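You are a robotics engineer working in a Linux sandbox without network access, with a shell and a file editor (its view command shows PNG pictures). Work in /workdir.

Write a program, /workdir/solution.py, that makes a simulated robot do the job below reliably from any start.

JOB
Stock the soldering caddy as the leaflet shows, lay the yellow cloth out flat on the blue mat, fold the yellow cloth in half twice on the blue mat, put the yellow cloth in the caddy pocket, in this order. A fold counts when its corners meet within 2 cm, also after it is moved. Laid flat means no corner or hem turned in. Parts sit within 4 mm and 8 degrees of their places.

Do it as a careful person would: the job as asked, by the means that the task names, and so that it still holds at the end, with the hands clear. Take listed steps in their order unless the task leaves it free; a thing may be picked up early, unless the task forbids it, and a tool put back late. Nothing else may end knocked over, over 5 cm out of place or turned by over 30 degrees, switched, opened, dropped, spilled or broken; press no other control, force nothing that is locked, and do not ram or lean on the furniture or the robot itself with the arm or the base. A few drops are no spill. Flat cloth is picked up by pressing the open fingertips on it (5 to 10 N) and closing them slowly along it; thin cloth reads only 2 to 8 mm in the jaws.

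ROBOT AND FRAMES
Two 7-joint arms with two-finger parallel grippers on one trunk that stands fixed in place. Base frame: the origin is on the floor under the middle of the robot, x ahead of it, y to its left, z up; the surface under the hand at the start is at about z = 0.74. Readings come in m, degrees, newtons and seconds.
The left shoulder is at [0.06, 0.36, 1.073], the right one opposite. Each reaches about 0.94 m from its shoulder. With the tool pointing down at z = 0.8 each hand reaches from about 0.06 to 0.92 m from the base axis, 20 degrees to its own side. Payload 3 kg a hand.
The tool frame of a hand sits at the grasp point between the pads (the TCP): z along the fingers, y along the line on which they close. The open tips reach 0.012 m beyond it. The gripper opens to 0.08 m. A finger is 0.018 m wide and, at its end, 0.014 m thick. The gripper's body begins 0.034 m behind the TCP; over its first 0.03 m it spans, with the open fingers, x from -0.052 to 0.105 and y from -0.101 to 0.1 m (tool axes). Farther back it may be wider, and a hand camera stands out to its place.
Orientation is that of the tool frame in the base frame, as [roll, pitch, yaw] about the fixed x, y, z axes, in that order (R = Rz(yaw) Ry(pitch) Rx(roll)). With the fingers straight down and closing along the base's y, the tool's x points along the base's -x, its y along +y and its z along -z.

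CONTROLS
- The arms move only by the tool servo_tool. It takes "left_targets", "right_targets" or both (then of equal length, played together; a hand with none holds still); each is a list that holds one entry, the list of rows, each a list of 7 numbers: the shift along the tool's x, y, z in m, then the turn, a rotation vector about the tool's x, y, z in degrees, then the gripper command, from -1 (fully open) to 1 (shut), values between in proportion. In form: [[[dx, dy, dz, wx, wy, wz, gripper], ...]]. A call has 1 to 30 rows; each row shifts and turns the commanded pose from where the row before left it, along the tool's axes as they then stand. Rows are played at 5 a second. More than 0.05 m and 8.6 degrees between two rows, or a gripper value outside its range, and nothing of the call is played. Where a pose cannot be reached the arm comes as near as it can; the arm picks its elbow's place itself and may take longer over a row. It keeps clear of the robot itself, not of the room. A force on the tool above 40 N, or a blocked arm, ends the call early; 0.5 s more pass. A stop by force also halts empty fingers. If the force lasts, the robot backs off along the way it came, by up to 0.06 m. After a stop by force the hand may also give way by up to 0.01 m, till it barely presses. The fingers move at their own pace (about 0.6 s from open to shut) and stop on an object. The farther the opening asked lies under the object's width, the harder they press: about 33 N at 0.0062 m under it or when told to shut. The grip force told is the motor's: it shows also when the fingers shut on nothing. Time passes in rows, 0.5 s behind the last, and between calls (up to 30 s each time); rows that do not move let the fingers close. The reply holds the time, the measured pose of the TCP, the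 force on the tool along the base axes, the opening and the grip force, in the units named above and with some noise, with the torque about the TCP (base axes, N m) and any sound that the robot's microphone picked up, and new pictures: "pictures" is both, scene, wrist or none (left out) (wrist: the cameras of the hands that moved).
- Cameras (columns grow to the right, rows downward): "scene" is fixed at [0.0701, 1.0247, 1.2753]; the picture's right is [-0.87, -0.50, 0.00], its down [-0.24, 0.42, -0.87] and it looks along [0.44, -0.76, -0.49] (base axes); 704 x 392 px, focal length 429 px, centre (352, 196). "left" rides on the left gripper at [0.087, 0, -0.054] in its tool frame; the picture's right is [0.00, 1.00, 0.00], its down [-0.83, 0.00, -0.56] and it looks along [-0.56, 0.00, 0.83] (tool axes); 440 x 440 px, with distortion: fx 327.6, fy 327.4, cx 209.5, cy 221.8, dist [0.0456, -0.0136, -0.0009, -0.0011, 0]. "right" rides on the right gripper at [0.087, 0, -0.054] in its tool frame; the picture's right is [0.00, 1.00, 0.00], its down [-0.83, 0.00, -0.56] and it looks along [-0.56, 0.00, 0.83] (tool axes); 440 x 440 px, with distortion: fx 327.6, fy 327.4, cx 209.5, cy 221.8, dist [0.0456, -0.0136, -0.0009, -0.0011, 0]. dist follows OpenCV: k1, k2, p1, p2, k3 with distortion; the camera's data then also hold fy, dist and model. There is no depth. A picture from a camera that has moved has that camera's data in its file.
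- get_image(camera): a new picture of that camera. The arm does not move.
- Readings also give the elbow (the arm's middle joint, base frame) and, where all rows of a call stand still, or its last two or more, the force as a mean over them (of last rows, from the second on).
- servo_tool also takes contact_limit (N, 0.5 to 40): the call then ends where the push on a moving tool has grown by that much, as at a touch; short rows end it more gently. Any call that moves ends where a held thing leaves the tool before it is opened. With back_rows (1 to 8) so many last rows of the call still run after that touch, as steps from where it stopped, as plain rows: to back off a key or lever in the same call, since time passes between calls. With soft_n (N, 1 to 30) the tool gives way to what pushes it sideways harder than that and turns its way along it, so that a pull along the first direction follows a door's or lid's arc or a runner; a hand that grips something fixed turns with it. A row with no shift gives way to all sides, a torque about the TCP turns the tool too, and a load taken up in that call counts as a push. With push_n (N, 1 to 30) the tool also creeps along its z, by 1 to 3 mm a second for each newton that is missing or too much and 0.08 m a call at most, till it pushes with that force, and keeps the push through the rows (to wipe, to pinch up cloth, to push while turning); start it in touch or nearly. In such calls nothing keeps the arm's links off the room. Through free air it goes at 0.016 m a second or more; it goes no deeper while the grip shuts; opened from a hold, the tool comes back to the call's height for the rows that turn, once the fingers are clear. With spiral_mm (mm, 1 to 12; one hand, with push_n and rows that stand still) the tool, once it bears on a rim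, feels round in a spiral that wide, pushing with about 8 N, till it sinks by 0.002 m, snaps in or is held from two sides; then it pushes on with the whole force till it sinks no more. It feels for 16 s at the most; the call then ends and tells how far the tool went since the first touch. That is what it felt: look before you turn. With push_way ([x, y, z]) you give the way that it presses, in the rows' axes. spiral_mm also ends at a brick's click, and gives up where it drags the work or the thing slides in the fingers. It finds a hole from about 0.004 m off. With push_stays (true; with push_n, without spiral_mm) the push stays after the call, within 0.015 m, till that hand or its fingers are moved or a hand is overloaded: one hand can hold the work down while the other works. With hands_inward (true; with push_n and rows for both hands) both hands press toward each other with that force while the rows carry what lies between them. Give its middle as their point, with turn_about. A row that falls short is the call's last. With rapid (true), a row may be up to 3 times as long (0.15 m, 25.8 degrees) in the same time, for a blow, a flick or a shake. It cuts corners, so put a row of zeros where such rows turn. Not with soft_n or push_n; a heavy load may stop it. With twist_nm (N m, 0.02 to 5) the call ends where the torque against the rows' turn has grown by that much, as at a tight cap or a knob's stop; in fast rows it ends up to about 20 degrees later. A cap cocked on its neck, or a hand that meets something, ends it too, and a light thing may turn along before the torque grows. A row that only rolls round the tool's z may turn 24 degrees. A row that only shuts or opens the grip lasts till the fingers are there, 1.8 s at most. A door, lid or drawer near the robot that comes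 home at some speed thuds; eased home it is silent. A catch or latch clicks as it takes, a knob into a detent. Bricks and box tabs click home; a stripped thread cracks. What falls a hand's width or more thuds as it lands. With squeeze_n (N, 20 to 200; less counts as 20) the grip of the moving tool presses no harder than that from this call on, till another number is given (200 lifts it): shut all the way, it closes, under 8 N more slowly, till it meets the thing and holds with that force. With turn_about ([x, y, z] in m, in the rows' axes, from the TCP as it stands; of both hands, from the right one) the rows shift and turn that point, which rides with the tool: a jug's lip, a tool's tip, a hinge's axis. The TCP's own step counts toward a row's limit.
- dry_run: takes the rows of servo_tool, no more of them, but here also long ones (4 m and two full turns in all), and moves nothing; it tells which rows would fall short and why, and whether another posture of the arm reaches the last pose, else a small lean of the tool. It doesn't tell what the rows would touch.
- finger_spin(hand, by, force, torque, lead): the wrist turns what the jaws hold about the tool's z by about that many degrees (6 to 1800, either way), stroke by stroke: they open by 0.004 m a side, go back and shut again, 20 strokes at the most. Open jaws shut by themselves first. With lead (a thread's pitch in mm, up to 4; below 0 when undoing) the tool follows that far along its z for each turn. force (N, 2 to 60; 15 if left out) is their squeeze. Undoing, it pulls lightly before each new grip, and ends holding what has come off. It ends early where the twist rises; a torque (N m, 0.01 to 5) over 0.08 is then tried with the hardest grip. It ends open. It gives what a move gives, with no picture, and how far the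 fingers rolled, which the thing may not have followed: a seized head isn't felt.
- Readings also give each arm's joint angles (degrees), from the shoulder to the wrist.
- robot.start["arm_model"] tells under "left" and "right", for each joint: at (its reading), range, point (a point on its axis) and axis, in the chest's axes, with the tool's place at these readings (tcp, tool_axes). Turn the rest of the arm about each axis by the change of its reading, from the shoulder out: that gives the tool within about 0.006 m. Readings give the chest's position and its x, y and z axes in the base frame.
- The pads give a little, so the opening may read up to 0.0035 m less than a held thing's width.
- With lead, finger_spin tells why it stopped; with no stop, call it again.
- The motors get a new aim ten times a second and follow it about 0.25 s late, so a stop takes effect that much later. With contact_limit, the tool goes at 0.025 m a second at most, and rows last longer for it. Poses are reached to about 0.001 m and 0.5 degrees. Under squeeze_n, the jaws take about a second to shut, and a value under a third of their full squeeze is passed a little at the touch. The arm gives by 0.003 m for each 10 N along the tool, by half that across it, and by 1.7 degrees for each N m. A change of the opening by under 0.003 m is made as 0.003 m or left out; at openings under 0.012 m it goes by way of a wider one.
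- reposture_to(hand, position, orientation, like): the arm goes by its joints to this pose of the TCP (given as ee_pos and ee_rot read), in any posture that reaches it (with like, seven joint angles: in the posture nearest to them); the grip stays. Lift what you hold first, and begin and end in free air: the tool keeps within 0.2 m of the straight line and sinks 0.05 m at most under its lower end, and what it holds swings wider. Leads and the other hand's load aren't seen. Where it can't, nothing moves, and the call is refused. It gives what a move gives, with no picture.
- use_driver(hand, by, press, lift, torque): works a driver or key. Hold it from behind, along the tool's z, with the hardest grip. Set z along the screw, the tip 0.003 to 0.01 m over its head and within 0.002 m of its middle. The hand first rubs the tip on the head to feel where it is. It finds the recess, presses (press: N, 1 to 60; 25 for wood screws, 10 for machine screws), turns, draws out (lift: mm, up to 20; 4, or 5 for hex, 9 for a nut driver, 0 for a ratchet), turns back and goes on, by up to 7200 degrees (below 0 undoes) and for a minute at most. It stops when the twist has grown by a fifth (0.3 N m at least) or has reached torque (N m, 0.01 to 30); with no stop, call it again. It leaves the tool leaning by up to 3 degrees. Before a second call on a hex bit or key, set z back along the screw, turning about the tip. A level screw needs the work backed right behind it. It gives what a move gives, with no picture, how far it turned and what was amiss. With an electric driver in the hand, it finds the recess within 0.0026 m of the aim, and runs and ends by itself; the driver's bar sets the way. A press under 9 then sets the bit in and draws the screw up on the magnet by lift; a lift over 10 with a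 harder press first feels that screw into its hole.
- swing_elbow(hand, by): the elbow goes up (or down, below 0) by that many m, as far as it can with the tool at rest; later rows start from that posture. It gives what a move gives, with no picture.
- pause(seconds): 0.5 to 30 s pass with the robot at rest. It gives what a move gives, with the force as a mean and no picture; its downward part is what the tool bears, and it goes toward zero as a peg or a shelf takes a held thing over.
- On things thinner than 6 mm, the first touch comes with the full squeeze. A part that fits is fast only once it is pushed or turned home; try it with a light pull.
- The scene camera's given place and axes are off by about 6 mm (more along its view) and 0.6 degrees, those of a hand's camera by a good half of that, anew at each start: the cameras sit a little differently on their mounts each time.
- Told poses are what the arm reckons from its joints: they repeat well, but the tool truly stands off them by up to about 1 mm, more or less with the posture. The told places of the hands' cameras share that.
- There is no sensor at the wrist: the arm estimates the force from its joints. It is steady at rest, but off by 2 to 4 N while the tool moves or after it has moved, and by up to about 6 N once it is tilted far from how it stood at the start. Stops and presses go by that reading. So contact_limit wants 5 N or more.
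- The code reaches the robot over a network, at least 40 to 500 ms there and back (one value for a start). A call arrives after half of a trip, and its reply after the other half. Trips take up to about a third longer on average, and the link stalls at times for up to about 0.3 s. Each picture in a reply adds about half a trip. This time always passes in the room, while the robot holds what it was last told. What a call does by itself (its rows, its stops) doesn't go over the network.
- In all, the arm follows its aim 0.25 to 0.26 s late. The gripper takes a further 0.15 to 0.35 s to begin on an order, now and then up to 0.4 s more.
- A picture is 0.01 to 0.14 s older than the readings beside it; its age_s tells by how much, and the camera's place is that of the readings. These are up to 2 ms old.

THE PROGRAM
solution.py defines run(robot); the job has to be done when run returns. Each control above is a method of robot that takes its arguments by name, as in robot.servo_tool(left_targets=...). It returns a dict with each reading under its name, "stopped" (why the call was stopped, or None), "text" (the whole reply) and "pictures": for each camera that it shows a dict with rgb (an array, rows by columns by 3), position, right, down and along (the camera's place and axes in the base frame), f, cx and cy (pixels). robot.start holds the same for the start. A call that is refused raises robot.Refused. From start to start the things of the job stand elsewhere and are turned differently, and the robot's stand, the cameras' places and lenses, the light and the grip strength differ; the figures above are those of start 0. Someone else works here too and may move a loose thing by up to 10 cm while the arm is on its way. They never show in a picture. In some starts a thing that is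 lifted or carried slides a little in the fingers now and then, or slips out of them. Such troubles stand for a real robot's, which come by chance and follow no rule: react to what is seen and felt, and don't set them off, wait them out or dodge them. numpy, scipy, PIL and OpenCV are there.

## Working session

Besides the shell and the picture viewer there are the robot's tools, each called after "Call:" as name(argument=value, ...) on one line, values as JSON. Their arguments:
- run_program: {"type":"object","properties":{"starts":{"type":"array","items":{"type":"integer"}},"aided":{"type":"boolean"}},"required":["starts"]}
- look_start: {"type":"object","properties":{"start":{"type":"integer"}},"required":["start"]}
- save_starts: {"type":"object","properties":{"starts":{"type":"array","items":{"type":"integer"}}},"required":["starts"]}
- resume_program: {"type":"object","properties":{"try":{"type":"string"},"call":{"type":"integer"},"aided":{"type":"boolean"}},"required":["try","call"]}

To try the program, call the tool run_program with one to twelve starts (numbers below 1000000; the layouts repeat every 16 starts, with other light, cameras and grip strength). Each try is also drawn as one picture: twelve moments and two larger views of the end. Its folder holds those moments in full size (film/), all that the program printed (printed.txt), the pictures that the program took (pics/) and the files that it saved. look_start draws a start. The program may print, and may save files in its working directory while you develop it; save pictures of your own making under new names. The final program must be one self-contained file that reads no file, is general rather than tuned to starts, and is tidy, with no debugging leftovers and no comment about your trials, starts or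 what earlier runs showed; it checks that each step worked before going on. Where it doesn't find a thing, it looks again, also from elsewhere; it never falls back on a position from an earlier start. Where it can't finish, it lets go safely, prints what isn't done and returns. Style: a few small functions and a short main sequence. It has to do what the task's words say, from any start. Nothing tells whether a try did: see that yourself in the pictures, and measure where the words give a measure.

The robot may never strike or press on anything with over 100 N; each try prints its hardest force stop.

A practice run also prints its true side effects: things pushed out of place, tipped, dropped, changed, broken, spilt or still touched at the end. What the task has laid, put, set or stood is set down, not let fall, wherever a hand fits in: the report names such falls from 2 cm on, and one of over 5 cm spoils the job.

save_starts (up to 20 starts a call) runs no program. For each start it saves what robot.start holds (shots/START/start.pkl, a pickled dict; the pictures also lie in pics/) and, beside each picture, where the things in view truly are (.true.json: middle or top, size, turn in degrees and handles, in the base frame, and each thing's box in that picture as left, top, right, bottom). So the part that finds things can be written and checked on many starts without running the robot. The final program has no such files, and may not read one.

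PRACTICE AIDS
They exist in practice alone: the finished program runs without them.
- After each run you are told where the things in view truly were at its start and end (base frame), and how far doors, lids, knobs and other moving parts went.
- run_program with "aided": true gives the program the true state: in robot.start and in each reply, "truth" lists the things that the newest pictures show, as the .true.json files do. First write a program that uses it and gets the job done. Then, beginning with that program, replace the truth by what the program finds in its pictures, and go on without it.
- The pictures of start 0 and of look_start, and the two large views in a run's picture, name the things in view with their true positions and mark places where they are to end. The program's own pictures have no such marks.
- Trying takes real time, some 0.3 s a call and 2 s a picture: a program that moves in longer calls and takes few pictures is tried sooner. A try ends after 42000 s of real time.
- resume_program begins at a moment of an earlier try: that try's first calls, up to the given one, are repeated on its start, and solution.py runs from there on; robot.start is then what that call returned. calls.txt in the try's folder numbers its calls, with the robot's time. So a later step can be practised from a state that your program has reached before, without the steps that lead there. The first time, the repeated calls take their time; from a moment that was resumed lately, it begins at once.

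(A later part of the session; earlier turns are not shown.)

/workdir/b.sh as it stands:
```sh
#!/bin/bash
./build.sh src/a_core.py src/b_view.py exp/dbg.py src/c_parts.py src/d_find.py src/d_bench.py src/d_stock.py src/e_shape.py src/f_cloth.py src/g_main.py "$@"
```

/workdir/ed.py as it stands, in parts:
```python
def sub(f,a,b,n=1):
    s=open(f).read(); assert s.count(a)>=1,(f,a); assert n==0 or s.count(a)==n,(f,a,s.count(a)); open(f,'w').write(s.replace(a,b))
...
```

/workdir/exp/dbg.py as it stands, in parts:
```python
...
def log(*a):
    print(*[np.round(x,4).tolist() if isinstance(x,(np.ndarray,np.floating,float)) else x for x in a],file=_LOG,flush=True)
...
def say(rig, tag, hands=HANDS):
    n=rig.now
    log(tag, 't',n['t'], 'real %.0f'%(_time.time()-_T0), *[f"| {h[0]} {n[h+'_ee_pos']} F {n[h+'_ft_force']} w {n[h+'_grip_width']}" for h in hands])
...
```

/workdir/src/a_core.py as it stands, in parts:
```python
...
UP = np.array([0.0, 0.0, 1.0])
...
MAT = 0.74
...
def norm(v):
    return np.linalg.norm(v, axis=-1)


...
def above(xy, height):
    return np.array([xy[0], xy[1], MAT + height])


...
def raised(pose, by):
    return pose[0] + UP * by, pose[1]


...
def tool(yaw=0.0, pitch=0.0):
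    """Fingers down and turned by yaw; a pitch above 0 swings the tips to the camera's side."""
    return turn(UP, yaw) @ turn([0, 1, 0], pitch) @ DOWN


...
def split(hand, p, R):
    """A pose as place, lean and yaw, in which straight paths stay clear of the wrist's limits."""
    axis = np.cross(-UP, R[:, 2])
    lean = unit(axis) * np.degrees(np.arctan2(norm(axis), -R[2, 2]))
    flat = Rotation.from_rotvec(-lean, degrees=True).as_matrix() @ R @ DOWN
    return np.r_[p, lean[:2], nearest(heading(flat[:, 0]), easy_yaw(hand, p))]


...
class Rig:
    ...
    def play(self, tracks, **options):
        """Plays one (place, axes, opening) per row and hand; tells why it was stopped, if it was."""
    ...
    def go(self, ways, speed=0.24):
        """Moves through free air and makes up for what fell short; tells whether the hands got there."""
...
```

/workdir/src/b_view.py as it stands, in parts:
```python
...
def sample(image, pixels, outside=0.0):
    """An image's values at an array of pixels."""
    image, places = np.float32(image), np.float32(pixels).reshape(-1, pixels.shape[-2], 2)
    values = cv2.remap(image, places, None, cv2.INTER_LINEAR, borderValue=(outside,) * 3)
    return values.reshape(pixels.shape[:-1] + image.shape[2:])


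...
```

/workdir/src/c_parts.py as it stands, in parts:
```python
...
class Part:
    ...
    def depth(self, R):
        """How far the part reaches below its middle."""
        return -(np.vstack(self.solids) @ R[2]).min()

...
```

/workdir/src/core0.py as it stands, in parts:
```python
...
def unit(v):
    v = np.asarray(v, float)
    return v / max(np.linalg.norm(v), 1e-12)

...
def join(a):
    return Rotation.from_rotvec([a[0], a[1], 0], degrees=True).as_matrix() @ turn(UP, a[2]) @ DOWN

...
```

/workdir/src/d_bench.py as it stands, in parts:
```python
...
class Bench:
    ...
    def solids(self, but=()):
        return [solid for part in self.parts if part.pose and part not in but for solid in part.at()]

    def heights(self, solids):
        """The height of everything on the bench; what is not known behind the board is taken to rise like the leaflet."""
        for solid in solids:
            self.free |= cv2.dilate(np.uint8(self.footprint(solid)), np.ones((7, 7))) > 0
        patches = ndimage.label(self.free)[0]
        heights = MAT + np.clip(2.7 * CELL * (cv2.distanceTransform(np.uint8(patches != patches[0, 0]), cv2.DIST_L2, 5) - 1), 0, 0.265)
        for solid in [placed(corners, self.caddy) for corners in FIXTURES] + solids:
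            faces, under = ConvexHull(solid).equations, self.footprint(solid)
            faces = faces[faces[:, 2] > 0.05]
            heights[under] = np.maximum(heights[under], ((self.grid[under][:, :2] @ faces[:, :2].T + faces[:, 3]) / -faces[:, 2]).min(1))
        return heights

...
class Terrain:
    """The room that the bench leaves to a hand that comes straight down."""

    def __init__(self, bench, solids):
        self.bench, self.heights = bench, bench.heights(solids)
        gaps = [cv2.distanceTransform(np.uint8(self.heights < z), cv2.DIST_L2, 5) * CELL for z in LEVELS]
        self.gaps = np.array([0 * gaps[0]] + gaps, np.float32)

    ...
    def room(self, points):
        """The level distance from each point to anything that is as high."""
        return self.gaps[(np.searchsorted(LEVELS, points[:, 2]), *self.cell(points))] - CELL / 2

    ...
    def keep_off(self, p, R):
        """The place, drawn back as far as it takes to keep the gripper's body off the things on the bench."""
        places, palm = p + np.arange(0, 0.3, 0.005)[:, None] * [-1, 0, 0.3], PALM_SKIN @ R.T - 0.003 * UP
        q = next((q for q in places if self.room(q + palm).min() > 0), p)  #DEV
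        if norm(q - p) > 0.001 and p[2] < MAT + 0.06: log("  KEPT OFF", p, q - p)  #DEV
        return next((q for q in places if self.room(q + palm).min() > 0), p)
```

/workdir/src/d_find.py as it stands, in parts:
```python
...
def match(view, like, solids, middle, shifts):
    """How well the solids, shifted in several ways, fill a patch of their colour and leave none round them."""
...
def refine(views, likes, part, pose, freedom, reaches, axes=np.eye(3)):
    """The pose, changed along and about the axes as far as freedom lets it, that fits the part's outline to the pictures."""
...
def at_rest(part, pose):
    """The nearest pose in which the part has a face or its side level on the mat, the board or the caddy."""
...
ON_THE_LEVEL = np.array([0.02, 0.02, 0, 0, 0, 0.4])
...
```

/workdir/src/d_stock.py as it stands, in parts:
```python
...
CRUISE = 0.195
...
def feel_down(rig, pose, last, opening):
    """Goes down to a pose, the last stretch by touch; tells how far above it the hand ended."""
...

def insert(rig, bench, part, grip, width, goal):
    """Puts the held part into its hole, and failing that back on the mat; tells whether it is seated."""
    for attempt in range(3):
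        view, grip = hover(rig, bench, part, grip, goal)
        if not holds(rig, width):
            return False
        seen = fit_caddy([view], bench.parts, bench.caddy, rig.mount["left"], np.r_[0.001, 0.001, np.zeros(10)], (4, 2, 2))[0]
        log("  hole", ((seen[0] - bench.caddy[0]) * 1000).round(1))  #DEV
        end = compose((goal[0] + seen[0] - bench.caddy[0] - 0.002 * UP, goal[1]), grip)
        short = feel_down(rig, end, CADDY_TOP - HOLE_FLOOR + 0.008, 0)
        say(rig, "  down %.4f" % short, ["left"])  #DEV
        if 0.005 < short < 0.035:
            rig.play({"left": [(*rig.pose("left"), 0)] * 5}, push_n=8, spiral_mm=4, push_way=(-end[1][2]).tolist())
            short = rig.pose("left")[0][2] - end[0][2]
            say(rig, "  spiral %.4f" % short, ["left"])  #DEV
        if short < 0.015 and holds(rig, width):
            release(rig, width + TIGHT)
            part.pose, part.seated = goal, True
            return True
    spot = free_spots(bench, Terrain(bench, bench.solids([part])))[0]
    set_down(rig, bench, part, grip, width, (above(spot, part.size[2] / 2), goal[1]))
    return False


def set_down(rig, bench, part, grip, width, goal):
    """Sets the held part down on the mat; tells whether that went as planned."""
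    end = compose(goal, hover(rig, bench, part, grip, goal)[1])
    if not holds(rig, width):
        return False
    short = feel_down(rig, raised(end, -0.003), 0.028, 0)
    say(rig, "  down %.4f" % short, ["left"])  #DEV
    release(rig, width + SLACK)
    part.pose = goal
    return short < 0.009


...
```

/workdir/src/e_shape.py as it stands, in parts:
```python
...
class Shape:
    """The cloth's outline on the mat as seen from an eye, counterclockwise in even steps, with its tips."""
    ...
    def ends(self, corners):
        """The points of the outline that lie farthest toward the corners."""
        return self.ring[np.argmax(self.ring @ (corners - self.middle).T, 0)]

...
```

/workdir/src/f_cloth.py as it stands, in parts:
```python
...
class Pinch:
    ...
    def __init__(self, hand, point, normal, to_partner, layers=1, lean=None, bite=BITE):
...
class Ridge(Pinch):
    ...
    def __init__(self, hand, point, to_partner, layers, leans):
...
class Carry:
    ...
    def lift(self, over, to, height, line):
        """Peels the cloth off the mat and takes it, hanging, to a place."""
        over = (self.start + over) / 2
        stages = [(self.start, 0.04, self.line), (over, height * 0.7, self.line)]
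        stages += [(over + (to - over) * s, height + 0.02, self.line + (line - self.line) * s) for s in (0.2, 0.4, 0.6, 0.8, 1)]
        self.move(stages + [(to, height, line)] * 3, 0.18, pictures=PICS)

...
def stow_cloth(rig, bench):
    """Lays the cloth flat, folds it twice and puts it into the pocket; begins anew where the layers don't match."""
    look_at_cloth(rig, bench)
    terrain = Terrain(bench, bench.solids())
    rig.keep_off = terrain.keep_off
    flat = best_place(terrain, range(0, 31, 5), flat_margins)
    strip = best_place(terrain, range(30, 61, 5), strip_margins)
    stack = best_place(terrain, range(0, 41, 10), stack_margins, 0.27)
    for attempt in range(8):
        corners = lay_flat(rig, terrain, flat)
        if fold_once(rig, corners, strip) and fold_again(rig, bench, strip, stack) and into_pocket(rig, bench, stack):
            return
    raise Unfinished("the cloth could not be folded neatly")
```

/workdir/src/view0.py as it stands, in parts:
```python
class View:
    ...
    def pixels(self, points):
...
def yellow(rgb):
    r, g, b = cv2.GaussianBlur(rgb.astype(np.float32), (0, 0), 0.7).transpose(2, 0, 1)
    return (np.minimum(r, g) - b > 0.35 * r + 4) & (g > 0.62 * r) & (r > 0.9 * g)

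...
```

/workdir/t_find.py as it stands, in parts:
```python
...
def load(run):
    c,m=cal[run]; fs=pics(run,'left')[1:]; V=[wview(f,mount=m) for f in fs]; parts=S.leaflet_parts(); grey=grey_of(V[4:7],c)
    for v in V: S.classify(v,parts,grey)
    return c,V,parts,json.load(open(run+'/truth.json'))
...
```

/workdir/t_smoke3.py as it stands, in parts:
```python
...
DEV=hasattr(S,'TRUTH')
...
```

```bash
cd /workdir && sed -n 197,212p runs/048_start749/log.txt | cut -c1-170; sed -n 1,107p src/d_stock.py; grep -h "  spiral" runs/04[48]_*/log.txt | cut -c1-18 | tr '\n' ' '; echo; grep -h "  down" runs/048_*/log.txt | awk '{printf "%s ",$2}'
```

```text
  STOP 513.2 stopped in row 5 (left hand): it sank and bears again, or is held from two sides; the commanded pose is now the measured one
  spiral 0.0068 t 513.2 real 504 | l [0.464, 0.2368, 0.7928] F [1.4, 1.6, 2.4] w 0.0442
== paste jar t 516.6 real 507
  plan paste jar 5.09 502 201 pick [0.634, 0.621, 0.774, -0.477, -3.373, 6.947] 0.0648 put [0.461, 0.175, 0.789, 0.0, -0.0, 37.005] 0.0078 w [0.034, 0.046]
   paste jar again 0.63 moved [-0.2  0.  -0.2] gone [] at [0.635, 0.621, 0.76] tilt 3 err [-0.4, 0.7, -1.5] true tilt 0
  top paste jar [0.03, -0.03] 0.1199
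  gripped 0.0340 t 529.4 real 516 | l [0.6346, 0.621, 0.7731] F [0.4, -0.1, 1.3] w 0.034
  in hand 0.35 foot [0.3, 1.0, 1.0] turn [-0.0, 0.6, -0.0] w 0.034
   paste jar held at [0.461, 0.174, 0.826] tilt 0 err [1.1, 1.1, -1.7] true tilt 3
  hole [-1.1, 0.2, 0.0]
  STOP 538.7 stopped in row 3 (left hand): the force on the tool changed by as much as was asked; the commanded pose now lies on the row's line, as far along as th
  down 0.0163 t 538.7 real 526 | l [0.4595, 0.1757, 0.8033] F [-0.3, 0.9, 0.8] w 0.034
  STOP 545.9 stopped in row 5 (left hand): it sank and bears again, or is held from two sides; the commanded pose is now the measured one
  spiral 0.0000 t 545.9 real 536 | l [0.4629, 0.175, 0.787] F [-1.8, 0.6, 3.0] w 0.034
  unwind left [33.5, -6.8, -35.5, 129.1, -11.7, 44.5, -154.5] [2.9, -5.5, -5.4, 129.1, -6.7, 44.0, -157.8]
END stock t 560.6 real 548 | l [0.6067, 0.3933, 1.0685] F [1.8, 1.4, 0.3] w 0.08 | r [0.4195, -0.6599, 1.1003] F [-1.3, 0.4, 0.6] w 0.08
# ---------------------------------------------------------------- stocking: looking

MOUNT = np.array([0.004, 0.004, 0.004, 0.007, 0.007, 0.007])
RIGHT_REST = np.array([0.42, -0.66, 1.1]), tool(0)


def look_around(rig, caddy, yaws, beside=0.16):
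    """Pictures of the board and the mat round it from several sides."""
    rig.lift(["left"], CRUISE)
    middle, views = placed(np.array([0, beside, 0]), caddy)[:2], []
    for yaw in sorted(yaws, reverse=bool(split("left", *rig.pose("left"))[5] > -50)):
        rig.go({"left": [(*camera_at(above(middle - toward(yaw) * 0.15, 0.4), yaw, 13), 0.08)]})
        rig.unwind("left")
        views.append(rig.view("left"))
    return views


def set_right_camera(rig, parts, caddy):
    """Sets the right camera's mount right by the caddy's holes."""
    rig.travel("left", above(caddy[0][:2] + [0, 0.3], 0.28), tool(-60))
    views = []
    for offset, height, yaw in (((-0.02, -0.2), 0.36, 80), ((0, -0.12), 0.18, 100), ((-0.12, -0.1), 0.28, 30)):
        rig.travel("right", *in_reach("right", above(caddy[0][:2] + offset, height), tool(yaw)))
        views.append(rig.view("right"))
    rig.mount["right"] = fit_caddy(views, parts, caddy, np.zeros(6), np.r_[0.0005, 0.0005, 0.0002, 0, 0, 0.002, MOUNT], (14, 8, 4, 2, 2))[1]
    log("right mount", rig.mount["right"], np.concatenate(fit_caddy.last[1]).std())  #DEV
    rig.travel("right", *RIGHT_REST)


def meet_bench(rig):
    """Finds the caddy, uses its holes to set the cameras' mounts right, and finds the parts."""
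    parts = leaflet_parts()
    rig.lift(HANDS, 0.3)
    rig.travel("right", *RIGHT_REST)
    for place in ((0.4, 0.25, 1.17), (0.4, 0.05, 1.17), (0.4, 0.5, 1.17), (0.48, 0.25, 1.12), (0.3, 0.25, 1.2)):
        rig.go({"left": [(*camera_at(np.array(place), 0, 18), 0.08)]})
        views = [rig.view("left")]
        caddy = find_caddy(views[0], parts)
        if caddy:
            break
    else:
        raise Unfinished("the caddy was not found")
    for yaw in SIDES[0]:
        rig.go({"left": [(above(caddy[0], 0.17), tool(yaw))]})
        views.append(rig.view("left"))
    views += look_around(rig, caddy, SIDES[0])
    caddy, rig.mount["left"] = fit_caddy(views[1:], parts, caddy, np.zeros(6), np.r_[0.01, 0.01, 0.0002, 0, 0, 0.05, MOUNT], (14, 8, 4, 2, 2))
    log("caddy", caddy[0], heading(caddy[1][:, 0]), rig.mount["left"])  #DEV
    views[0].aim(rig.mount["left"])
    bench = Bench(caddy, parts, views[-3:])
    survey(rig, bench, [bench.note(view) for view in views][-3:])
    set_right_camera(rig, parts, caddy)
    return bench


def shows(view, part, others):
    """The share of the part's upper body that has its colour in a picture; nan if it can't be seen there."""
    spots = np.array([(x, y, part.shoulder - z) for x in (-0.004, 0.004) for y in (-0.004, 0.004) for z in (0.002, 0.008)])
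    return np.mean(sample(likeness(view, part, others), view.pixels(placed(spots, part.pose)), np.nan))


def search(bench, views, parts):
    """Finds these parts in the pictures, unless they showed better in earlier ones."""
    for part in parts:
        earlier = part.pose, part.support, part.views
        part.pose, part.support, part.views = max((*locate(views, part, bench.parts, bench.caddy), views), earlier, key=lambda fit: fit[1])
    for part in (part for part in parts if part.pose and part.views is views):
        likes = [likeness(view, part, bench.parts) for view in views]
        find_top(views if part.is_box else [], likes, part)
        part.pose = settle(views, likes, part, part.pose)[0]
        part.seated = norm(part.pose[0] - bench.seat(part, 0)[0]) < 0.005 and part.tilt() < 8
        tell(part, "survey %.2f" % part.support)  #DEV


def survey(rig, bench, views):
    """Checks the seated parts and finds the others, looking further left for any that don't show well."""
    for part in bench.parts:
        part.seated = part.seated and sum(shows(view, part, bench.parts) < 0.4 for view in views) < 2
        if not part.seated:
            part.pose, part.support, part.sure = None, 0, 0
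    search(bench, views, [part for part in bench.parts if not part.seated])
    doubtful = [part for part in bench.parts if not part.seated and part.support < WELL_SEEN]
    if doubtful:
        log("  FURTHER", [part.name for part in doubtful])  #DEV
        search(bench, [bench.note(view) for view in look_around(rig, bench.caddy, (70, 0, -70), 0.38)], doubtful)


def look_again(rig, bench, part):
    """Takes a close look at a part; tells whether it and its neighbours are still about where they were."""
    views, before = [bench.note(rig.view("left")), *part.views], part.pose
    likes = [likeness(view, part, bench.parts) for view in views]
    part.pose, support = refine(views[:1], likes, part, before, ON_THE_LEVEL, (10, 5, 3, 2))
    if part.views and norm(part.pose[0] - before[0]) < 0.004:
        part.pose = settle(views, likes, part, part.pose)[0]
    gone = [other for other in bench.parts if other.pose and not other.seated and norm(other.pose[0] - other.missed_at) > 0.005
            and shows(views[0], other, bench.parts) < 0.2]
    for other in gone:
        other.missed_at = other.pose[0]
    tell(part, "again %.2f moved %s gone %s" % (support, np.round((part.pose[0] - before[0]) * 1000, 1), [o.name for o in gone]))  #DEV
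    find_top(views[:1], likes, part)
    return not gone and (support > 0.2 or np.isnan(shows(views[0], part, bench.parts)))


# ---------------------------------------------------------------- stocking: planning

SIDES = (70, -50, -170), (40, -30, -120), (10, -80, -160)
SLACK, TIGHT = 0.012, 0.005
  spiral 0.0063 t    spiral -0.0008 t   spiral 0.0001 t    spiral 0.0129 t    spiral 0.0004 t    spiral 0.0068 t    spiral 0.0000 t    spiral -0.0003 t   spiral 0.0009 t  
0.0022 0.0020 0.0024 0.0019 0.0026 0.0764 0.0040 0.0026 0.0020 0.0022 0.0023 0.0019 0.0013 -0.0002 0.0033 0.0052 0.0190 0.0029 0.0060 0.0017 0.0020 0.0025 0.0018 0.0024 0.0030 0.0017 0.0020 0.0016 0.0018 0.0009 0.0048 0.0034 0.0020 0.0038 0.0049 0.0017 0.0018 0.0015 0.0009 0.0022 0.0020 0.0015 0.0007 0.0024 0.0020 0.0029 0.0022 0.0031 0.0017 0.0028 0.0012 0.0019 0.0014 0.0040 0.0019 0.0024 0.0019 0.0008 0.0019 0.0017 0.0030 0.0029 0.0016 0.0019 0.0019 0.0025 0.0034 0.0048 0.0024 0.0025 0.0016 0.0023 0.0022 0.0019 0.0037 0.0033 0.0020 0.0038 0.0013 0.0017 0.0023 0.0025 0.0033 0.0036 0.0014 0.0023 0.0021 0.0045 0.0021 0.0028 0.0033 0.0011 0.0194 0.0013 0.0017 0.0021 -0.0010 0.0015 0.0031 0.0048 0.0018 0.0028 0.0021 0.0021 0.0031 0.0180 0.0026 0.0034 0.0032 0.0032 0.0032 0.0031 0.0035 0.0012 0.0034 0.0010 0.0016 0.0024 0.0002 0.0012 0.0136 0.0163 0.0015 0.0017 0.0014 0.0018 0.0017 0.0017 0.0005 0.0011 0.0032 0.0193 0.0018 0.0023 0.0017 0.0019 0.0002 0.0022 0.0021 0.0019 0.0176 0.0019 
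```

```bash
cd /workdir && cat src/d_find.py | sed -n 1,146p; sed -n 1,62p src/c_parts.py
```

```text
# ---------------------------------------------------------------- finding the parts

def tints(rgb):
    r, g, b = np.moveaxis(np.float32(rgb), -1, 0)
    total = r + g + b + 0.6
    return np.stack([(r - b) / total, 0.6 * (2 * g - r - b) / total, 0.13 * np.log(total)], -1)


def classify(view, parts, grey):
    """Notes for each pixel the name of the part whose colour it has."""
    names, colours = zip(*[(part.name, c) for part in parts for c in part.colours], *[("", c) for c in BACKGROUNDS])
    known = tints(colours)
    nearest_colour = np.argmax(tints(view.rgb / grey) @ known.T - (known ** 2).sum(1) / 2, -1)
    nearest_colour[np.median(view.rgb, 2) > 243] = names.index("cleaner bottle")
    view.masks = {name: np.isin(nearest_colour, [i for i, n in enumerate(names) if n == name]) for name in set(names)}
    return view


def likeness(view, part, others):
    """1 where the picture has the part's colour, 0 where it has not, and nan where something may hide the part."""
    nearer = [o for o in others if o.pose and o is not part and (not part.pose or norm(o.pose[0] - view.at) < norm(part.pose[0] - view.at))]
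    gap = np.ones((int(0.021 * view.scale(part.pose[0] if part.pose else above(view.at, 0))) | 1,) * 2)
    own = cv2.morphologyEx(np.uint8(view.masks[part.name]), cv2.MORPH_CLOSE, gap) > 0
    hidden = view.covered_by(view.fingers, 2) | view.covered_by([s for o in nearer for s in o.at()], 1) & ~own
    return np.where(hidden, np.nan, blurred(own, 0.7))


def likely_places(views, likes, part, around):
    """The few places where the pictures agree on a patch of the part's colour and size."""
    grid = np.mgrid[-0.2:0.3:0.006, -0.3:0.54:0.006, 0.755:0.81:0.017].transpose(1, 2, 3, 0) + [*around[:2], 0]
    votes = 0
    for view, like in zip(views, likes):
        sigma, like = 0.25 * part.size.mean() * view.scale(around), np.nan_to_num(like)
        votes = votes + np.sqrt(sample(np.maximum(blurred(like, sigma) - 0.8 * blurred(like, 2.5 * sigma), 0), view.pixels(grid)))
    votes = votes.max(2)
    peaks = (votes * (votes == ndimage.maximum_filter(votes, 15))).ravel()
    return [grid[:, :, 0].reshape(-1, 3)[i] for i in np.argsort(-peaks)[:4] if peaks[i] > 0.6 * peaks.max()]


def attitudes(part):
    """The ways in which a part can stand or lie."""
    rests = [np.eye(3), turn([1, 0, 0], 90)] + [turn([0, 1, 0], 90)] * part.is_box
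    even = part.is_box or len(part.solids) == 1
    yaws = range(0, 180 if even else 360, 15)
    return [turn(UP, yaw) @ R for i, R in enumerate(rests) for yaw in (yaws if i or part.is_box else [0])]


def match(view, like, solids, middle, shifts):
    """How well the solids, shifted in several ways, fill a patch of their colour and leave none round them."""
    inner = view.covered_by(solids)
    x, y, w, h = cv2.boundingRect(np.uint8(inner))
    if not w:
        return np.zeros(len(shifts))
    inner = np.pad(np.uint8(inner[y:y + h, x:x + w]), 5)
    rim = cv2.dilate(inner, np.ones((11, 11))) - cv2.dilate(inner, np.ones((3, 3)))
    patch = np.pad(like, 45, constant_values=np.nan)[y:y + h + 90, x:x + w + 90]
    scores = cv2.matchTemplate(np.float32(np.nan_to_num(patch - 0.4)), np.float32(inner), cv2.TM_CCORR)
    scores -= 0.6 * cv2.matchTemplate(np.float32(np.nan_to_num(patch)), np.float32(rim), cv2.TM_CCORR)
    return sample(scores, view.pixels(middle + shifts) - view.pixels(middle) + 40) / view.scale(middle) ** 2


def rough_poses(views, likes, part, place):
    """The part's two likeliest poses near a place."""
    shifts, found = np.mgrid[-0.024:0.025:0.003, -0.024:0.025:0.003, 0:0.036:0.005].reshape(3, -1).T, []
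    for R in attitudes(part):
        p = above(place, part.depth(R))
        scores = sum(match(view, like, part.at((p, R)), p, shifts) for view, like in zip(views, likes))
        found.append((scores.max(), (p + shifts[np.argmax(scores)], R)))
    return [pose for _, pose in sorted(found, key=lambda pair: -pair[0])[:2]]


def refine(views, likes, part, pose, freedom, reaches, axes=np.eye(3)):
    """The pose, changed along and about the axes as far as freedom lets it, that fits the part's outline to the pictures."""
    x = np.zeros(6)

    def moved(x):
        p, R = shifted(pose, ((x * freedom).reshape(2, 3) @ axes.T).ravel())
        return p, R if part.is_box else swing(pose[1][:, 2], R[:, 2]) @ pose[1]

    def misfits(x):
        p, R = moved(x)
        return [misfit(v, p + (points - now[0]) @ now[1] @ R.T, *rest) for v, (points, *rest) in zip(views, marks)]

    for reach in reaches:
        now = moved(x)
        marks = [edges(view, like, part.at(now), reach) for view, like in zip(views, likes)]
        x = best_fit(misfits, x, reach)
    weights = np.concatenate([mark[3] for mark in marks])
    return moved(x), (weights * np.exp(-(np.concatenate(misfits(x)) / (weights + 1e-6)) ** 2)).sum() / max(len(weights), 30 * len(views))


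def at_rest(part, pose):
    """The nearest pose in which the part has a face or its side level on the mat, the board or the caddy."""
    p, R = pose
    axis = R[:, np.argmax(abs(R[2]))] if part.is_box else R[:, 2] if abs(R[2, 2]) > 0.7 else unit(UP - R[2, 2] * R[:, 2])
    R = swing(axis * np.sign(axis[2]), UP) @ R
    level = min((MAT, BOARD, CADDY_TOP), key=lambda z: abs(z + part.depth(R) - p[2]))
    return np.r_[p[:2], level + part.depth(R)], R


WELL_SEEN = 0.4
ANY_WAY = np.array([0.02, 0.02, 0.02, 0.4, 0.4, 0.4])
ON_THE_LEVEL = np.array([0.02, 0.02, 0, 0, 0, 0.4])


def settle(views, likes, part, pose):
    """The best fit near a rough pose: level, unless the pictures clearly show the part tilted."""
    free = refine(views, likes, part, pose, ANY_WAY, (8, 6, 4, 3, 2))
    level = refine(views, likes, part, at_rest(part, pose), ON_THE_LEVEL, (6, 3, 2))
    return max((free[0], free[1] - 0.08), level, refine(views, likes, part, at_rest(part, free[0]), ON_THE_LEVEL, (3, 2)), key=lambda fit: fit[1])


def locate(views, part, others, caddy):
    """Finds a part's pose in several pictures, on the caddy only if it is nowhere else; tells how well it fits, too."""
    part.pose, body = None, placed(box((-0.122, -0.285, -0.022), (0.122, 0.082, 0)), caddy)
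    likes, fits = [likeness(view, part, others) for view in views], [(None, 0.25)]
    for searched in ([np.where(v.covered_by([body]), np.nan, like) for v, like in zip(views, likes)], likes):
        fits += [settle(views, likes, part, pose) for place in likely_places(views, searched, part, caddy[0])
                 for pose in rough_poses(views, searched, part, place)]
        if max(support for _, support in fits) > WELL_SEEN:
            break
    return max(fits, key=lambda fit: fit[1])


def top_mark(view, like, part, pose):
    """How clearly a picture shows a box's label or a lid's seam where this pose has it."""
    eye, (wide, deep, tall) = (view.at - pose[0]) @ pose[1], part.size
    if part.is_box:
        spots = np.array([[(x * wide, np.sign(eye[1]) * deep / 2, z * tall) for x in np.linspace(-0.35, 0.35, 15)] for z in (0.2, 0.27, -0.2, -0.27)])
        shades = sample(view.rgb[..., 1] + 0 * like, view.pixels(placed(spots, pose)), np.nan) + 20
        return np.nan_to_num(np.log(shades[:2].sum(0) / shades[2:].sum(0))).mean() * max(abs(unit(eye)[1]) - 0.2, 0) / 3
    spots = np.array([circle(wide / 2, tall / 2 - part.lid + z) for z in np.arange(-0.0025, 0.0026, 0.0005)])
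    facing = spots[0, :, :2] @ unit(eye[:2]) > wide / 3
    shades = sample(view.rgb.max(2) + 0 * like, view.pixels(placed(spots[:, facing], pose)), np.nan) + 1
    return np.median(np.nan_to_num((shades[:-4] + shades[4:]) / 2 / shades[2:-2] - 1), 1).max()


def find_top(views, likes, part):
    """Turns the pose of a box or can end for end, as its label or lid tells; in doubt it is taken to be upright."""
    turns = (0, 180, 90, 270)[:4 if part.is_box and part.size[2] < 1.2 * part.size[0] else 2]
    if part.is_box or part.lid:
        poses = [(part.pose[0], part.pose[1] @ turn([0, 1, 0], a)) for a in turns]
        marks = np.array([sum(top_mark(*seen, part, pose) for seen in zip(views, likes)) + 0.03 * pose[1][2, 2] for pose in poses])
        if views: log("  top", part.name, marks.round(3), part.sure)  #DEV
        marks[0] += part.sure
        part.pose, part.sure = poses[np.argmax(marks)], np.diff(np.sort(marks))[-1]
# ---------------------------------------------------------------- the parts and the caddy

BOARD, HOLE_FLOOR, CADDY_TOP = 0.75, 0.754, 0.772


class Part:
    """A part with its hole and colours. Its own axes have z toward its top and a box's wide side along x.

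    A round part is given by (height, radius) pairs from its foot up, a box by its size, a lid by its height, all in mm.
    """

    def __init__(self, name, hole, colours, profile=None, size=None, lid=0):
        self.name, self.hole, self.colours, self.is_box = name, np.array(hole) / 1000, colours, profile is None
        self.size = np.array(size or [2 * profile[0][1]] * 2 + [profile[-1][0]]) / 1000
        self.pose, self.seated, self.views, self.missed_at = None, False, [], np.zeros(3)
        self.support = self.sure = 0
        self.lid, half = lid / 1000, self.size / 2
        if self.is_box:
            self.solids, self.shoulder = [box(-half, half)], half[2]
        else:
            rims = [circle(r / 1000, z / 1000 - half[2]) for z, r in profile]
            self.solids, self.shoulder = [np.r_[a, b] for a, b in zip(rims, rims[1:]) if b[0, 2] > a[0, 2]], rims[1][0, 2]

    def at(self, pose=None):
        p, R = pose or self.pose
        return [p + corners @ R.T for corners in self.solids]

    def depth(self, R):
        """How far the part reaches below its middle."""
        return -(np.vstack(self.solids) @ R[2]).min()

    def tilt(self):
        return np.degrees(np.arccos(np.clip(self.pose[1][2, 2], -1, 1)))


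def leaflet_parts():
    """The parts in the order of the leaflet's steps; colours are multiples of the board's grey."""
    return [
        Part("swab box", (78, -31), [(1.64, 1.09, 1.2), (0.61, 0.31, 0.4)], size=(42, 24, 76)),
        Part("cleaner bottle", (78, 31), [(2.44, 2.26, 2.1), (1.39, 1.31, 1.0)], [(0, 20), (74.5, 20), (79, 11), (92, 11)]),
        Part("flux bottle", (26, -31), [(1.25, 0.66, 0.07), (1.27, 0.86, 0.46)], [(0, 14), (54, 14), (58, 8), (66, 8), (66, 4), (81, 1)]),
        Part("solder tube", (26, 31), [(0.1, 0.42, 0.95), (0.41, 0.65, 1.22)], [(0, 10), (78, 10)], lid=8),
        Part("braid box", (-22, -31), [(0.25, 0.18, 0.23), (0.05, 0.02, 0.03)], size=(48, 18, 52)),
        Part("mask bottle", (-22, 31), [(0.49, 0.17, 0.74), (0.88, 0.58, 1.09)], [(0, 12), (48, 12), (52, 7), (60, 7), (60, 3.5), (72, 1)]),
        Part("tinner pot", (-74, 31), [(1.1, 0.2, 0.1), (1.73, 0.71, 0.66)], [(0, 22.5), (35, 22.5)], lid=8),
        Part("paste jar", (-74, -31), [(0.15, 0.84, 0.34), (0.58, 0.9, 0.6)], [(0, 17), (44, 17)], lid=10),
    ]


BACKGROUNDS = [(0.63, 0.79, 0.8), (0.52, 0.66, 0.64), (0.5, 0.83, 0.94), (0.23, 0.49, 0.62), (0.08, 0.19, 0.26), (0.65, 0.71, 0.42), (1.7, 1.36, 0.2)]


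def hole_rim(part, wider):
    """The outline of a part's hole, or of the ring round it, in the caddy's axes."""
    x, y = part.size[1::-1] / 2 + 0.001 + wider
    return np.r_[part.hole, 0] + (box((-x, -y, 0), (x, y, 0))[::2] if part.is_box else circle(x, 0))


def dark_rims(parts):
    """The outlines of the dark patches on the caddy's top; the first two rings are too pale to count."""
    return [hole_rim(part, 0.003 * (i > 1)) for i, part in enumerate(parts)]
```

```bash
cd /workdir && cp src/f_cloth.py src/f_cloth_048.py && cp src/d_stock.py src/d_stock_048.py && cp src/a_core.py src/a_core_048.py && cat ed.py && python3 - <<'E'
from ed import *
# stocking
sub('src/d_find.py','''    return max((free[0], free[1] - 0.08), level, refine(views, likes, part, at_rest(part, free[0]), ON_THE_LEVEL, (3, 2)), key=lambda fit: fit[1])''',
'''    levelled = refine(views, likes, part, at_rest(part, free[0]), ON_THE_LEVEL, (3, 2))
    sunk = max(MAT + part.depth(free[0][1]) - free[0][0][2] - 0.002, 0)
    return max((free[0], free[1] - 0.08 - 60 * sunk), level, levelled, key=lambda fit: fit[1])''')
sub('src/d_stock.py','''def insert(rig''','''def press_home(rig, part):
    """Presses on a part that may stick in its hole; tells whether it is down then."""
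    pose = part.pose[0] + UP * (part.size[2] / 2 + 0.012), tool(split("left", *rig.pose("left"))[5])
    rig.go({"left": [(above(pose[0], CRUISE), pose[1], 0)]})
    if feel_down(rig, raised(pose, -0.002), 0.028, 0) > 0.004:
        rig.play({"left": [(*rig.pose("left"), 0)] * 6}, push_n=15)
    short = rig.pose("left")[0][2] - pose[0][2]
    say(rig, "  pressed %.4f" % short, ["left"])  #DEV
    rig.lift(["left"], CRUISE)
    return short < 0.003


def insert(rig''')
sub('src/d_stock.py','''            part.pose, part.seated = goal, True
            return True''','''            part.pose = goal
            part.seated = short < 0.005 or press_home(rig, part)
            return part.seated''')
# terrain
sub('src/d_bench.py','''    def heights(self, solids):
        """The height of everything on the bench; what is not known behind the board is taken to rise like the leaflet."""''',
'''    def heights(self, solids, sides):
        """The height of everything on the bench; what is not known is taken to rise like the leaflet, its sides so many times steeper."""''')
sub('src/d_bench.py','''(cv2.distanceTransform(np.uint8(patches != patches[0, 0]), cv2.DIST_L2, 5) - 1)''','''(ndimage.distance_transform_edt(patches != patches[0, 0], (1, sides)) - 1)''')
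sub('src/d_bench.py','''    def __init__(self, bench, solids):
        self.bench, self.heights = bench, bench.heights(solids)''','''    def __init__(self, bench, solids, sides=1):
        self.bench, self.heights = bench, bench.heights(solids, sides)''')
sub('src/d_bench.py','''        q = next((q for q in places if self.room(q + palm).min() > 0), p)  #DEV''','''        q = next((q for q in places if self.room(q + palm).min() > 0.003), p)  #DEV''')
sub('src/d_bench.py','''        return next((q for q in places if self.room(q + palm).min() > 0), p)''','''        return next((q for q in places if self.room(q + palm).min() > 0.003), p)''')
sub('src/f_cloth.py','Terrain(bench, bench.solids())','Terrain(bench, bench.solids(), 10)')
E
grep -n -A6 "^def " t_plan3.py | head -30; head -30 t_plan3.py; cat t_smoke3.py | head -60
```

```text
def sub(f,a,b,n=1):
    s=open(f).read(); assert s.count(a)>=1,(f,a); assert n==0 or s.count(a)==n,(f,a,s.count(a)); open(f,'w').write(s.replace(a,b))
def swap(f,name,new):
    """replace a top-level function or a method (by its def line's start)"""
    import re
    s=open(f).read(); i=s.index(name); i=s.rfind('\n',0,i)+1; ind=len(s[i:])-len(s[i:].lstrip(' '))
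    m=re.search(r'\n+(?= {0,%d}[^ \n])'%ind,s[i:]); j=i+m.start() if m else len(s.rstrip('\n'))
    open(f,'w').write(s[:i]+new.strip('\n')+s[j:])
# offline: plan the whole stocking for all layouts (+ random moves) with a mock rig. args: seed0 layouts...
from t_find import *
poses={int(r[-3:])%16:q for r,q in pickle.load(open('v/poses.pkl','rb')).items()}
class Rb:
    class Refused(Exception): pass
    def __init__(s): s.start=pickle.load(open('/workdir/shots/0/start.pkl','rb'))
    def dry_run(s,**k): return {'text':'every row is in reach'}
S.log=lambda *a: LOG.append(' '.join(str(np.round(x,3).tolist() if isinstance(x,np.ndarray) else x) for x in a))
seed=int(sys.argv[1])
for L in map(int,sys.argv[2:]):
    LOG=[]; rng=np.random.default_rng(seed*100+L); T=start_truth(L); parts=S.leaflet_parts(); bc=T['caddy board']['centre']
    c=(np.array([bc[0],bc[1]+.035,.772]),np.eye(3)); rig=S.Rig(Rb()); b=S.Bench.__new__(S.Bench); b.caddy,b.parts=c,parts
    b.grid=np.mgrid[-0.36:0.46:S.CELL,-0.8:0.66:S.CELL,0:1][...,0].transpose(1,2,0)+S.above(c[0],0)
    b.free=(b.grid[...,0]<bc[0]+.2)|(b.grid[...,1]>bc[1]+.23)
    for i,p in enumerate(parts):
        if L in poses: p.pose=poses[L][i]
        else:
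            t=T[TN.get(p.name,p.name)]; R=S.turn(S.UP,t['yaw'])@S.turn([1,0,0],t['tilt']); p.pose=(np.array(t['centre']),R)
        if p.tilt()>135 or 45<p.tilt() and rng.random()<.5 and seed: p.pose=(p.pose[0],p.pose[1]@S.turn([0,1,0],180))
    note=''
    if seed:
        p=parts[rng.integers(8)]; ter=S.Terrain(b,b.solids([p]))
        for k in range(200):
            R=S.turn(S.UP,rng.uniform(0,360))@(S.turn([1,0,0],90) if rng.random()<.6 else np.eye(3))
            q=S.above(p.pose[0][:2]+rng.uniform(-.1,.1,2),p.depth(R)); on=abs(q[0]-bc[0])<.135 and q[1]<bc[1]+.25; q[2]+=.01*on
            if q[0]>bc[0]-.18 and q[0]<bc[0]+.24 and ter.room(S.skin(p.at((q+S.UP*.001,R)),.005)).min()>.003: p.pose=(q,R); note='%s at %s tilt %.0f'%(p.name,(q-c[0]).round(2),p.tilt()); break
    out=[]; aside=[]; t0=time.time()
    for p in parts: p.views=[1]
    def shift(rig,b,who,seat):
        plan=S.plan_shift(rig,b,who,seat)
# smoke test of the cloth chain with a synthetic cloth; reports the least room per calling function. args: start (of run 039)
from fake import *
import inspect,collections,warnings; warnings.simplefilter('ignore')
ST=int(sys.argv[1]); L=ST%16; rng=np.random.default_rng(ST); FREE=pickle.load(open('v/free.pkl','rb'))[ST]
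T=start_truth(L); bc=T['caddy board']['centre']; c=(np.array([bc[0],bc[1]+.035,.772]),np.eye(3)); C=np.array(bc[:2])-[.185,.25]
W={'poly':C+[.2,-.2]+np.array([[0,.06],[.07,0],[.02,-.08],[-.06,-.03]])}
DEV=hasattr(S,'TRUTH')
def setc(poly,own,z=[.745]*4):
    W['poly']=poly; W['z']=np.array(z)
    if DEV: S.TRUTH['yellow cloth']={'own_corners':np.c_[own,z].tolist(),'lies_open':1,'top_z':.75}
ROOM=collections.defaultdict(lambda:[9,9,9]); TER=[]
class F(Fake):
    def get_image(s,camera):
        p=np.array(s.n[camera+'_ee_pos']); R=Ro.from_euler('xyz',s.n[camera+'_ee_rot'],degrees=True).as_matrix()
        d=dict(position=p+R@S.LENS,right=R@[0,1,0],down=R@[-.829,0,-.559],along=R@[-.559,0,.829],f=327.,cx=215.,cy=220.,rgb=np.zeros((440,440,3),np.uint8)+np.uint8([60,100,140]))
        v=S.View(d,np.zeros(6)); P=np.c_[W['poly'],[.742]*4]; cv2.fillPoly(d['rgb'],[np.int32(v.pixels(P)*16)],(220,180,10),shift=4)
        for i in range(4):
            if W['z'][i]>.746:
                a,b=S.unit(P[i-1]-P[i])*.02,S.unit(P[(i+1)%4]-P[i])*.02
                cv2.fillPoly(d['rgb'],[np.int32(v.pixels(np.array([P[i]+a,P[i]+b,P[i]+(a+b)*.25+[0,0,W['z'][i]-.742]]))*16)],(220,180,10),shift=4)
        for f in p+S.fingers(s.n[camera+'_grip_width'])@R.T: cv2.fillConvexPoly(d['rgb'],cv2.convexHull(np.int32(v.pixels(f))),(20,20,20))
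        if inspect.stack()[2][3]=='corner_heights': cv2.imwrite('/workdir/v/low_%s.png'%camera,d['rgb'][:,:,::-1])
        return {'pictures':{camera:d}}
    def servo_tool(s,**k):
        who=[f[3] for f in inspect.stack() if f[3] in('uncurl','corner_heights','take_stack','lay_in_pocket','drape','spread','sweep','wipe','pinch_up','look_at_cloth','fetch_back')]
        if TER and who:
            at={h:(np.array(s.n[h+'_ee_pos']),Ro.from_euler('xyz',s.n[h+'_ee_rot'],degrees=True)) for h in S.HANDS}; op={h:s.n[h+'_grip_width'] for h in S.HANDS}
            for i in range(len(next(v for n,v in k.items() if n.endswith('targets'))[0])):
                for h in S.HANDS:
                    if h+'_targets' in k: r=k[h+'_targets'][0][i]; p,R=at[h]; at[h]=p+R.apply(r[:3]),R*Ro.from_rotvec(r[3:6],degrees=True); op[h]=(1-r[6])*.04
                P={h:(p,R.as_matrix()) for h,(p,R) in at.items()}
                now=[min(TER[0].room_for_hand(S.raised(P[h],.003),op[h]) for h in P),S.arms_apart(P['left'],P['right']),min(S.reach_left(h,*P[h]) for h in P)]
                ROOM[who[-1]]=np.minimum(ROOM[who[-1]],now)
        return super().servo_tool(**k)
r=F(L,[]); del r.start['truth']; r.n.pop('truth'); setc(W['poly'],W['poly'])
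def mb(rig):
    b=S.Bench(c,S.leaflet_parts(),[rig.view('left')]); b.grey=np.array([90.,90,90]); b.free=FREE.copy(); b.note=lambda v:v; return b
S.meet_bench=mb
def st(rig,b):
    for p in b.parts: p.pose=b.seat(p,90)
    rig.travel('left',S.above(c[0],.3),S.tool(-60)); rig.travel('right',*S.RIGHT_REST)
    TER.append(S.Terrain(b,b.solids()))
S.stock=st
def wrap(name,after,before=None):
    f=getattr(S,name)
    def g(*a):
        if before: before(*a)
        x=f(*a); after(*a); return x
    setattr(S,name,g)
loose=lambda *a: setc(*[C+[.2,-.2]+np.array([[.1,.14],[.1,-.14],[-.1,-.05],[-.12,.14]])]*2)
wrap('sweep',loose); wrap('fetch_back',loose)
wrap('spread',lambda rig,sh,place,*a: setc(*[S.corners_of(*place,.295,.295)]*2,.74+rng.choice([.003,.013,.018],4)))
wrap('uncurl',lambda *a: setc(W['poly'],W['poly'],np.where(rng.random(4)<.5,.743,W['z'])))
def draped(rig,grips,hem,way,*a):
    if grips[-1].layers==1: u=S.across(way); k=S.corners_of(hem+way*.07,u,.295,.145)
    else: k=S.corners_of(hem+way*.07,way,.146,.146)
    setc(k,k)
N=[0]
def pk(rig,b,g,c):
    N[0]+=1; k=S.corners_of(b.pocket,S.toward(2),.147+.03*(N[0]==1),.147); setc(k,k)
```

```bash
cd /workdir && python3 - <<'E'
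import glob,re,numpy as np
R=[]
for d in sorted(glob.glob('runs/04[348]_*')):
    L=open(d+'/log.txt').read().split('\n')
    for i,l in enumerate(L):
        m=re.match(r'  plan \S+ \w+ (\[\[.*\]\]) (\S+)',l)
        if m:
            p=np.array(eval(m[1])); nxt=[]
            for k in L[i+1:]:
                if k.startswith(('state','close')): break
                nxt.append(k)
            t='\n'.join(nxt); v=p[0]-p[1]
            R.append((float(m[2]),np.hypot(*v),t.count('ENDED'),'blocked' in t,'left the tool' in t,np.degrees(np.arctan2(v[1],v[0])),d[5:8]+d[-4:]))
R.sort()
print(len(R))
for a,b in ((.05,.065),(.065,.075),(.075,.085),(.085,.1),(.1,.13),(.13,.3)):
    s=[r for r in R if a<=r[0]<b]; print(a,len(s),'ended>=3',sum(r[2]>=3 for r in s),'blocked',sum(r[3] for r in s),'lost',sum(r[4] for r in s))
for r in R:
    if r[2]>=3 or r[3]: print('%.3f apart %.3f ended %d blocked %d lost %d line %.0f %s'%r)
print(np.histogram([r[1] for r in R],np.arange(.1,.33,.02)))
E
```

```text
374
0.05 76 ended>=3 10 blocked 3 lost 10
0.065 38 ended>=3 2 blocked 1 lost 8
0.075 37 ended>=3 3 blocked 0 lost 5
0.085 82 ended>=3 2 blocked 0 lost 17
0.1 75 ended>=3 0 blocked 0 lost 10
0.13 66 ended>=3 0 blocked 0 lost 16
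0.055 apart 0.188 ended 6 blocked 0 lost 1 line 133 048t747
0.056 apart 0.133 ended 11 blocked 0 lost 0 line 143 048t736
0.056 apart 0.193 ended 6 blocked 0 lost 0 line 139 044t733
0.057 apart 0.164 ended 4 blocked 0 lost 0 line 146 044t733
0.058 apart 0.178 ended 7 blocked 0 lost 0 line 130 043t710
0.058 apart 0.155 ended 0 blocked 1 lost 0 line 61 043t715
0.058 apart 0.181 ended 13 blocked 1 lost 0 line 129 048t742
0.058 apart 0.207 ended 7 blocked 0 lost 0 line 125 048t749
0.059 apart 0.233 ended 4 blocked 0 lost 0 line 116 048t749
0.059 apart 0.235 ended 0 blocked 1 lost 0 line 97 048t746
0.060 apart 0.233 ended 5 blocked 0 lost 0 line 69 044t728
0.062 apart 0.209 ended 5 blocked 0 lost 0 line 118 048t742
0.066 apart 0.231 ended 0 blocked 1 lost 0 line 112 043t710
0.068 apart 0.216 ended 9 blocked 0 lost 0 line 106 043t710
0.072 apart 0.140 ended 9 blocked 0 lost 0 line 123 043t688
0.081 apart 0.212 ended 3 blocked 0 lost 0 line 77 044t721
0.084 apart 0.167 ended 3 blocked 0 lost 0 line 118 044t720
0.085 apart 0.149 ended 4 blocked 0 lost 0 line 137 048t736
0.086 apart 0.158 ended 3 blocked 0 lost 0 line 105 048t736
0.091 apart 0.210 ended 5 blocked 0 lost 0 line 110 044t724
(array([ 0, 17, 42, 34, 39, 83, 28, 34, 75, 22,  0]), array([0.1 , 0.12, 0.14, 0.16, 0.18, 0.2 , 0.22, 0.24, 0.26, 0.28, 0.3 ,
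       0.32]))
```

```bash
cd /workdir && cat > t_low.py <<'E'
from off import *
import pickle
rows=[]
for f in sorted(sum([glob.glob('runs/%s_*/keep*.pkl'%r) for r in sys.argv[1:]],[])):
    k=pickle.load(open(f,'rb'))
    if k['tag']!='low': continue
    v=S.View(k['shot'],np.zeros(6)); v.at,v.R=k['at'],k['R']; sh=S.Shape(k['ring'],k['eye']); c=k['corners']; ends=sh.ends(c); ups=np.arange(0,.04,.0005); Y=S.yellow(v)
    for i in k['pair']:
        t=k['true']; z=t[np.argmin(S.norm(t[:,:2]-c[i])),2]-.74; out=[]
        for inset in (.003,.0015):
            foot=S.above(ends[i]+S.unit(sh.middle-ends[i])*inset,.002); sight=foot+np.outer(ups,(sh.eye-foot)/(sh.eye-foot)[2]); y=S.sample(Y,v.pixels(sight))>.5
            u=ups[y]; gap=np.nonzero(np.diff(np.r_[0,u,1])>.004)[0][0]
            out+=[max(u,default=0),np.r_[0,u][gap]]
        rows.append((z,*out,i,f))
A=np.array([r[:6] for r in rows])*[1000,1000,1000,1000,1000,1]; print(len(A))
for j in range(1,5):
    e=A[:,j]-A[:,0]; print(j,'bias by true z',[(a,int(m.sum()),np.percentile(e[m],[5,25,50,75,95]).round().tolist()) for a,b in((0,5),(5,9),(9,13),(13,40)) for m in [(A[:,0]>=a)&(A[:,0]<b)]])
for r,a in zip(rows,A):
    if a[2]>a[0]+6 or a[2]<a[0]-7: print(a.round().astype(int),r[-1][5:])
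E
python3 t_low.py 048 | cut -c1-250 | head -60
```

```text
648
1 bias by true z [(0, 325, [-2.0, -1.0, 0.0, 5.0, 11.0]), (5, 123, [-5.0, -2.0, -2.0, -0.0, 2.0]), (9, 112, [-6.0, -3.0, -2.0, -0.0, 17.0]), (13, 86, [-8.0, -4.0, -3.0, -1.0, 2.0])]
2 bias by true z [(0, 325, [-2.0, -1.0, 0.0, 4.0, 10.0]), (5, 123, [-5.0, -2.0, -2.0, -0.0, 2.0]), (9, 112, [-6.0, -3.0, -2.0, -1.0, 3.0]), (13, 86, [-8.0, -4.0, -3.0, -1.0, 1.0])]
3 bias by true z [(0, 325, [-2.0, -1.0, -1.0, 4.0, 10.0]), (5, 123, [-5.0, -3.0, -2.0, -1.0, 1.0]), (9, 112, [-5.0, -3.0, -2.0, -1.0, 19.0]), (13, 86, [-9.0, -4.0, -3.0, -2.0, 0.0])]
4 bias by true z [(0, 325, [-2.0, -1.0, -1.0, 4.0, 10.0]), (5, 123, [-5.0, -3.0, -2.0, -1.0, 1.0]), (9, 112, [-5.0, -3.0, -2.0, -1.0, 2.0]), (13, 86, [-9.0, -4.0, -3.0, -2.0, 0.0])]
[1 8 8 7 7 0] 048_start736/keep008.pkl
[1 8 8 7 7 0] 048_start736/keep010.pkl
[1 8 8 7 7 1] 048_start736/keep012.pkl
[1 9 9 8 8 1] 048_start736/keep018.pkl
[1 8 8 6 6 2] 048_start736/keep025.pkl
[ 6 16 16 14 14  0] 048_start736/keep026.pkl
[1 8 8 6 6 1] 048_start736/keep028.pkl
[-6  0  0  0  0  0] 048_start736/keep034.pkl
[-6  0  0  0  0  0] 048_start736/keep036.pkl
[15  7  7  8  8  3] 048_start737/keep001.pkl
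[9 2 2 2 2 3] 048_start737/keep009.pkl
[ 1 11 11 10 10  1] 048_start737/keep014.pkl
[ 1 14 14 14 14  1] 048_start737/keep016.pkl
[1 8 8 8 8 0] 048_start737/keep022.pkl
[ 1 11 11 10 10  0] 048_start737/keep024.pkl
[1 8 8 8 8 0] 048_start737/keep026.pkl
[1 8 8 7 7 2] 048_start737/keep029.pkl
[19 11 11 10 10  3] 048_start737/keep033.pkl
[18  9  9 10 10  1] 048_start737/keep034.pkl
[13  5  5  5  5  3] 048_start737/keep035.pkl
[11 28 28 28 28  2] 048_start737/keep039.pkl
[ 6 24 24 22 22  2] 048_start737/keep041.pkl
[ 1 12 12 11 11  1] 048_start737/keep042.pkl
[ 1 10 10  9  9  2] 048_start737/keep047.pkl
[22 10 10 10 10  3] 048_start741/keep005.pkl
[1 8 8 8 8 2] 048_start742/keep001.pkl
[1 8 8 7 7 2] 048_start742/keep003.pkl
[ 1 10 10  9  9  2] 048_start742/keep005.pkl
[ 1 10 10 10 10  2] 048_start742/keep007.pkl
[ 1 14 14 12 12  2] 048_start742/keep009.pkl
[ 1 11 11 10 10  1] 048_start742/keep012.pkl
[ 1 10 10 10 10  1] 048_start742/keep014.pkl
[ 1 10 10  9  9  1] 048_start742/keep016.pkl
[19 12 12 12 12  0] 048_start742/keep020.pkl
[ 9 24 24 24 24  1] 048_start743/keep004.pkl
[11 24 24 24 24  1] 048_start743/keep006.pkl
[ 1 12 12 12 12  2] 048_start747/keep001.pkl
[ 1 12 12 12 12  2] 048_start747/keep003.pkl
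[16  1  1  0  0  3] 048_start747/keep005.pkl
[ 1 14 14 12 12  2] 048_start749/keep001.pkl
[1 8 8 8 8 1] 048_start749/keep002.pkl
[ 1 14 14 12 12  2] 048_start749/keep003.pkl
[ 4 20 20 20 20  2] 048_start749/keep005.pkl
[ 1 11 11 11 11  3] 048_start749/keep005.pkl
[ 1 12 12 11 11  1] 048_start749/keep006.pkl
[ 6 20 20 19 19  2] 048_start749/keep007.pkl
[ 1 12 12 12 12  3] 048_start749/keep007.pkl
[ 1 12 12 10 10  1] 048_start749/keep008.pkl
[17  6  6  8  8  0] 048_start749/keep010.pkl
[ 1 10 10  8  8  0] 048_start749/keep020.pkl
[11  4  4  4  4  0] 048_start749/keep026.pkl
[ 1 12 12 12 12  3] 048_start749/keep027.pkl
[ 3 10 10 10 10  0] 048_start749/keep028.pkl
[1 9 9 8 8 1] 048_start749/keep030.pkl
[1 8 8 7 7 1] 048_start749/keep032.pkl
```

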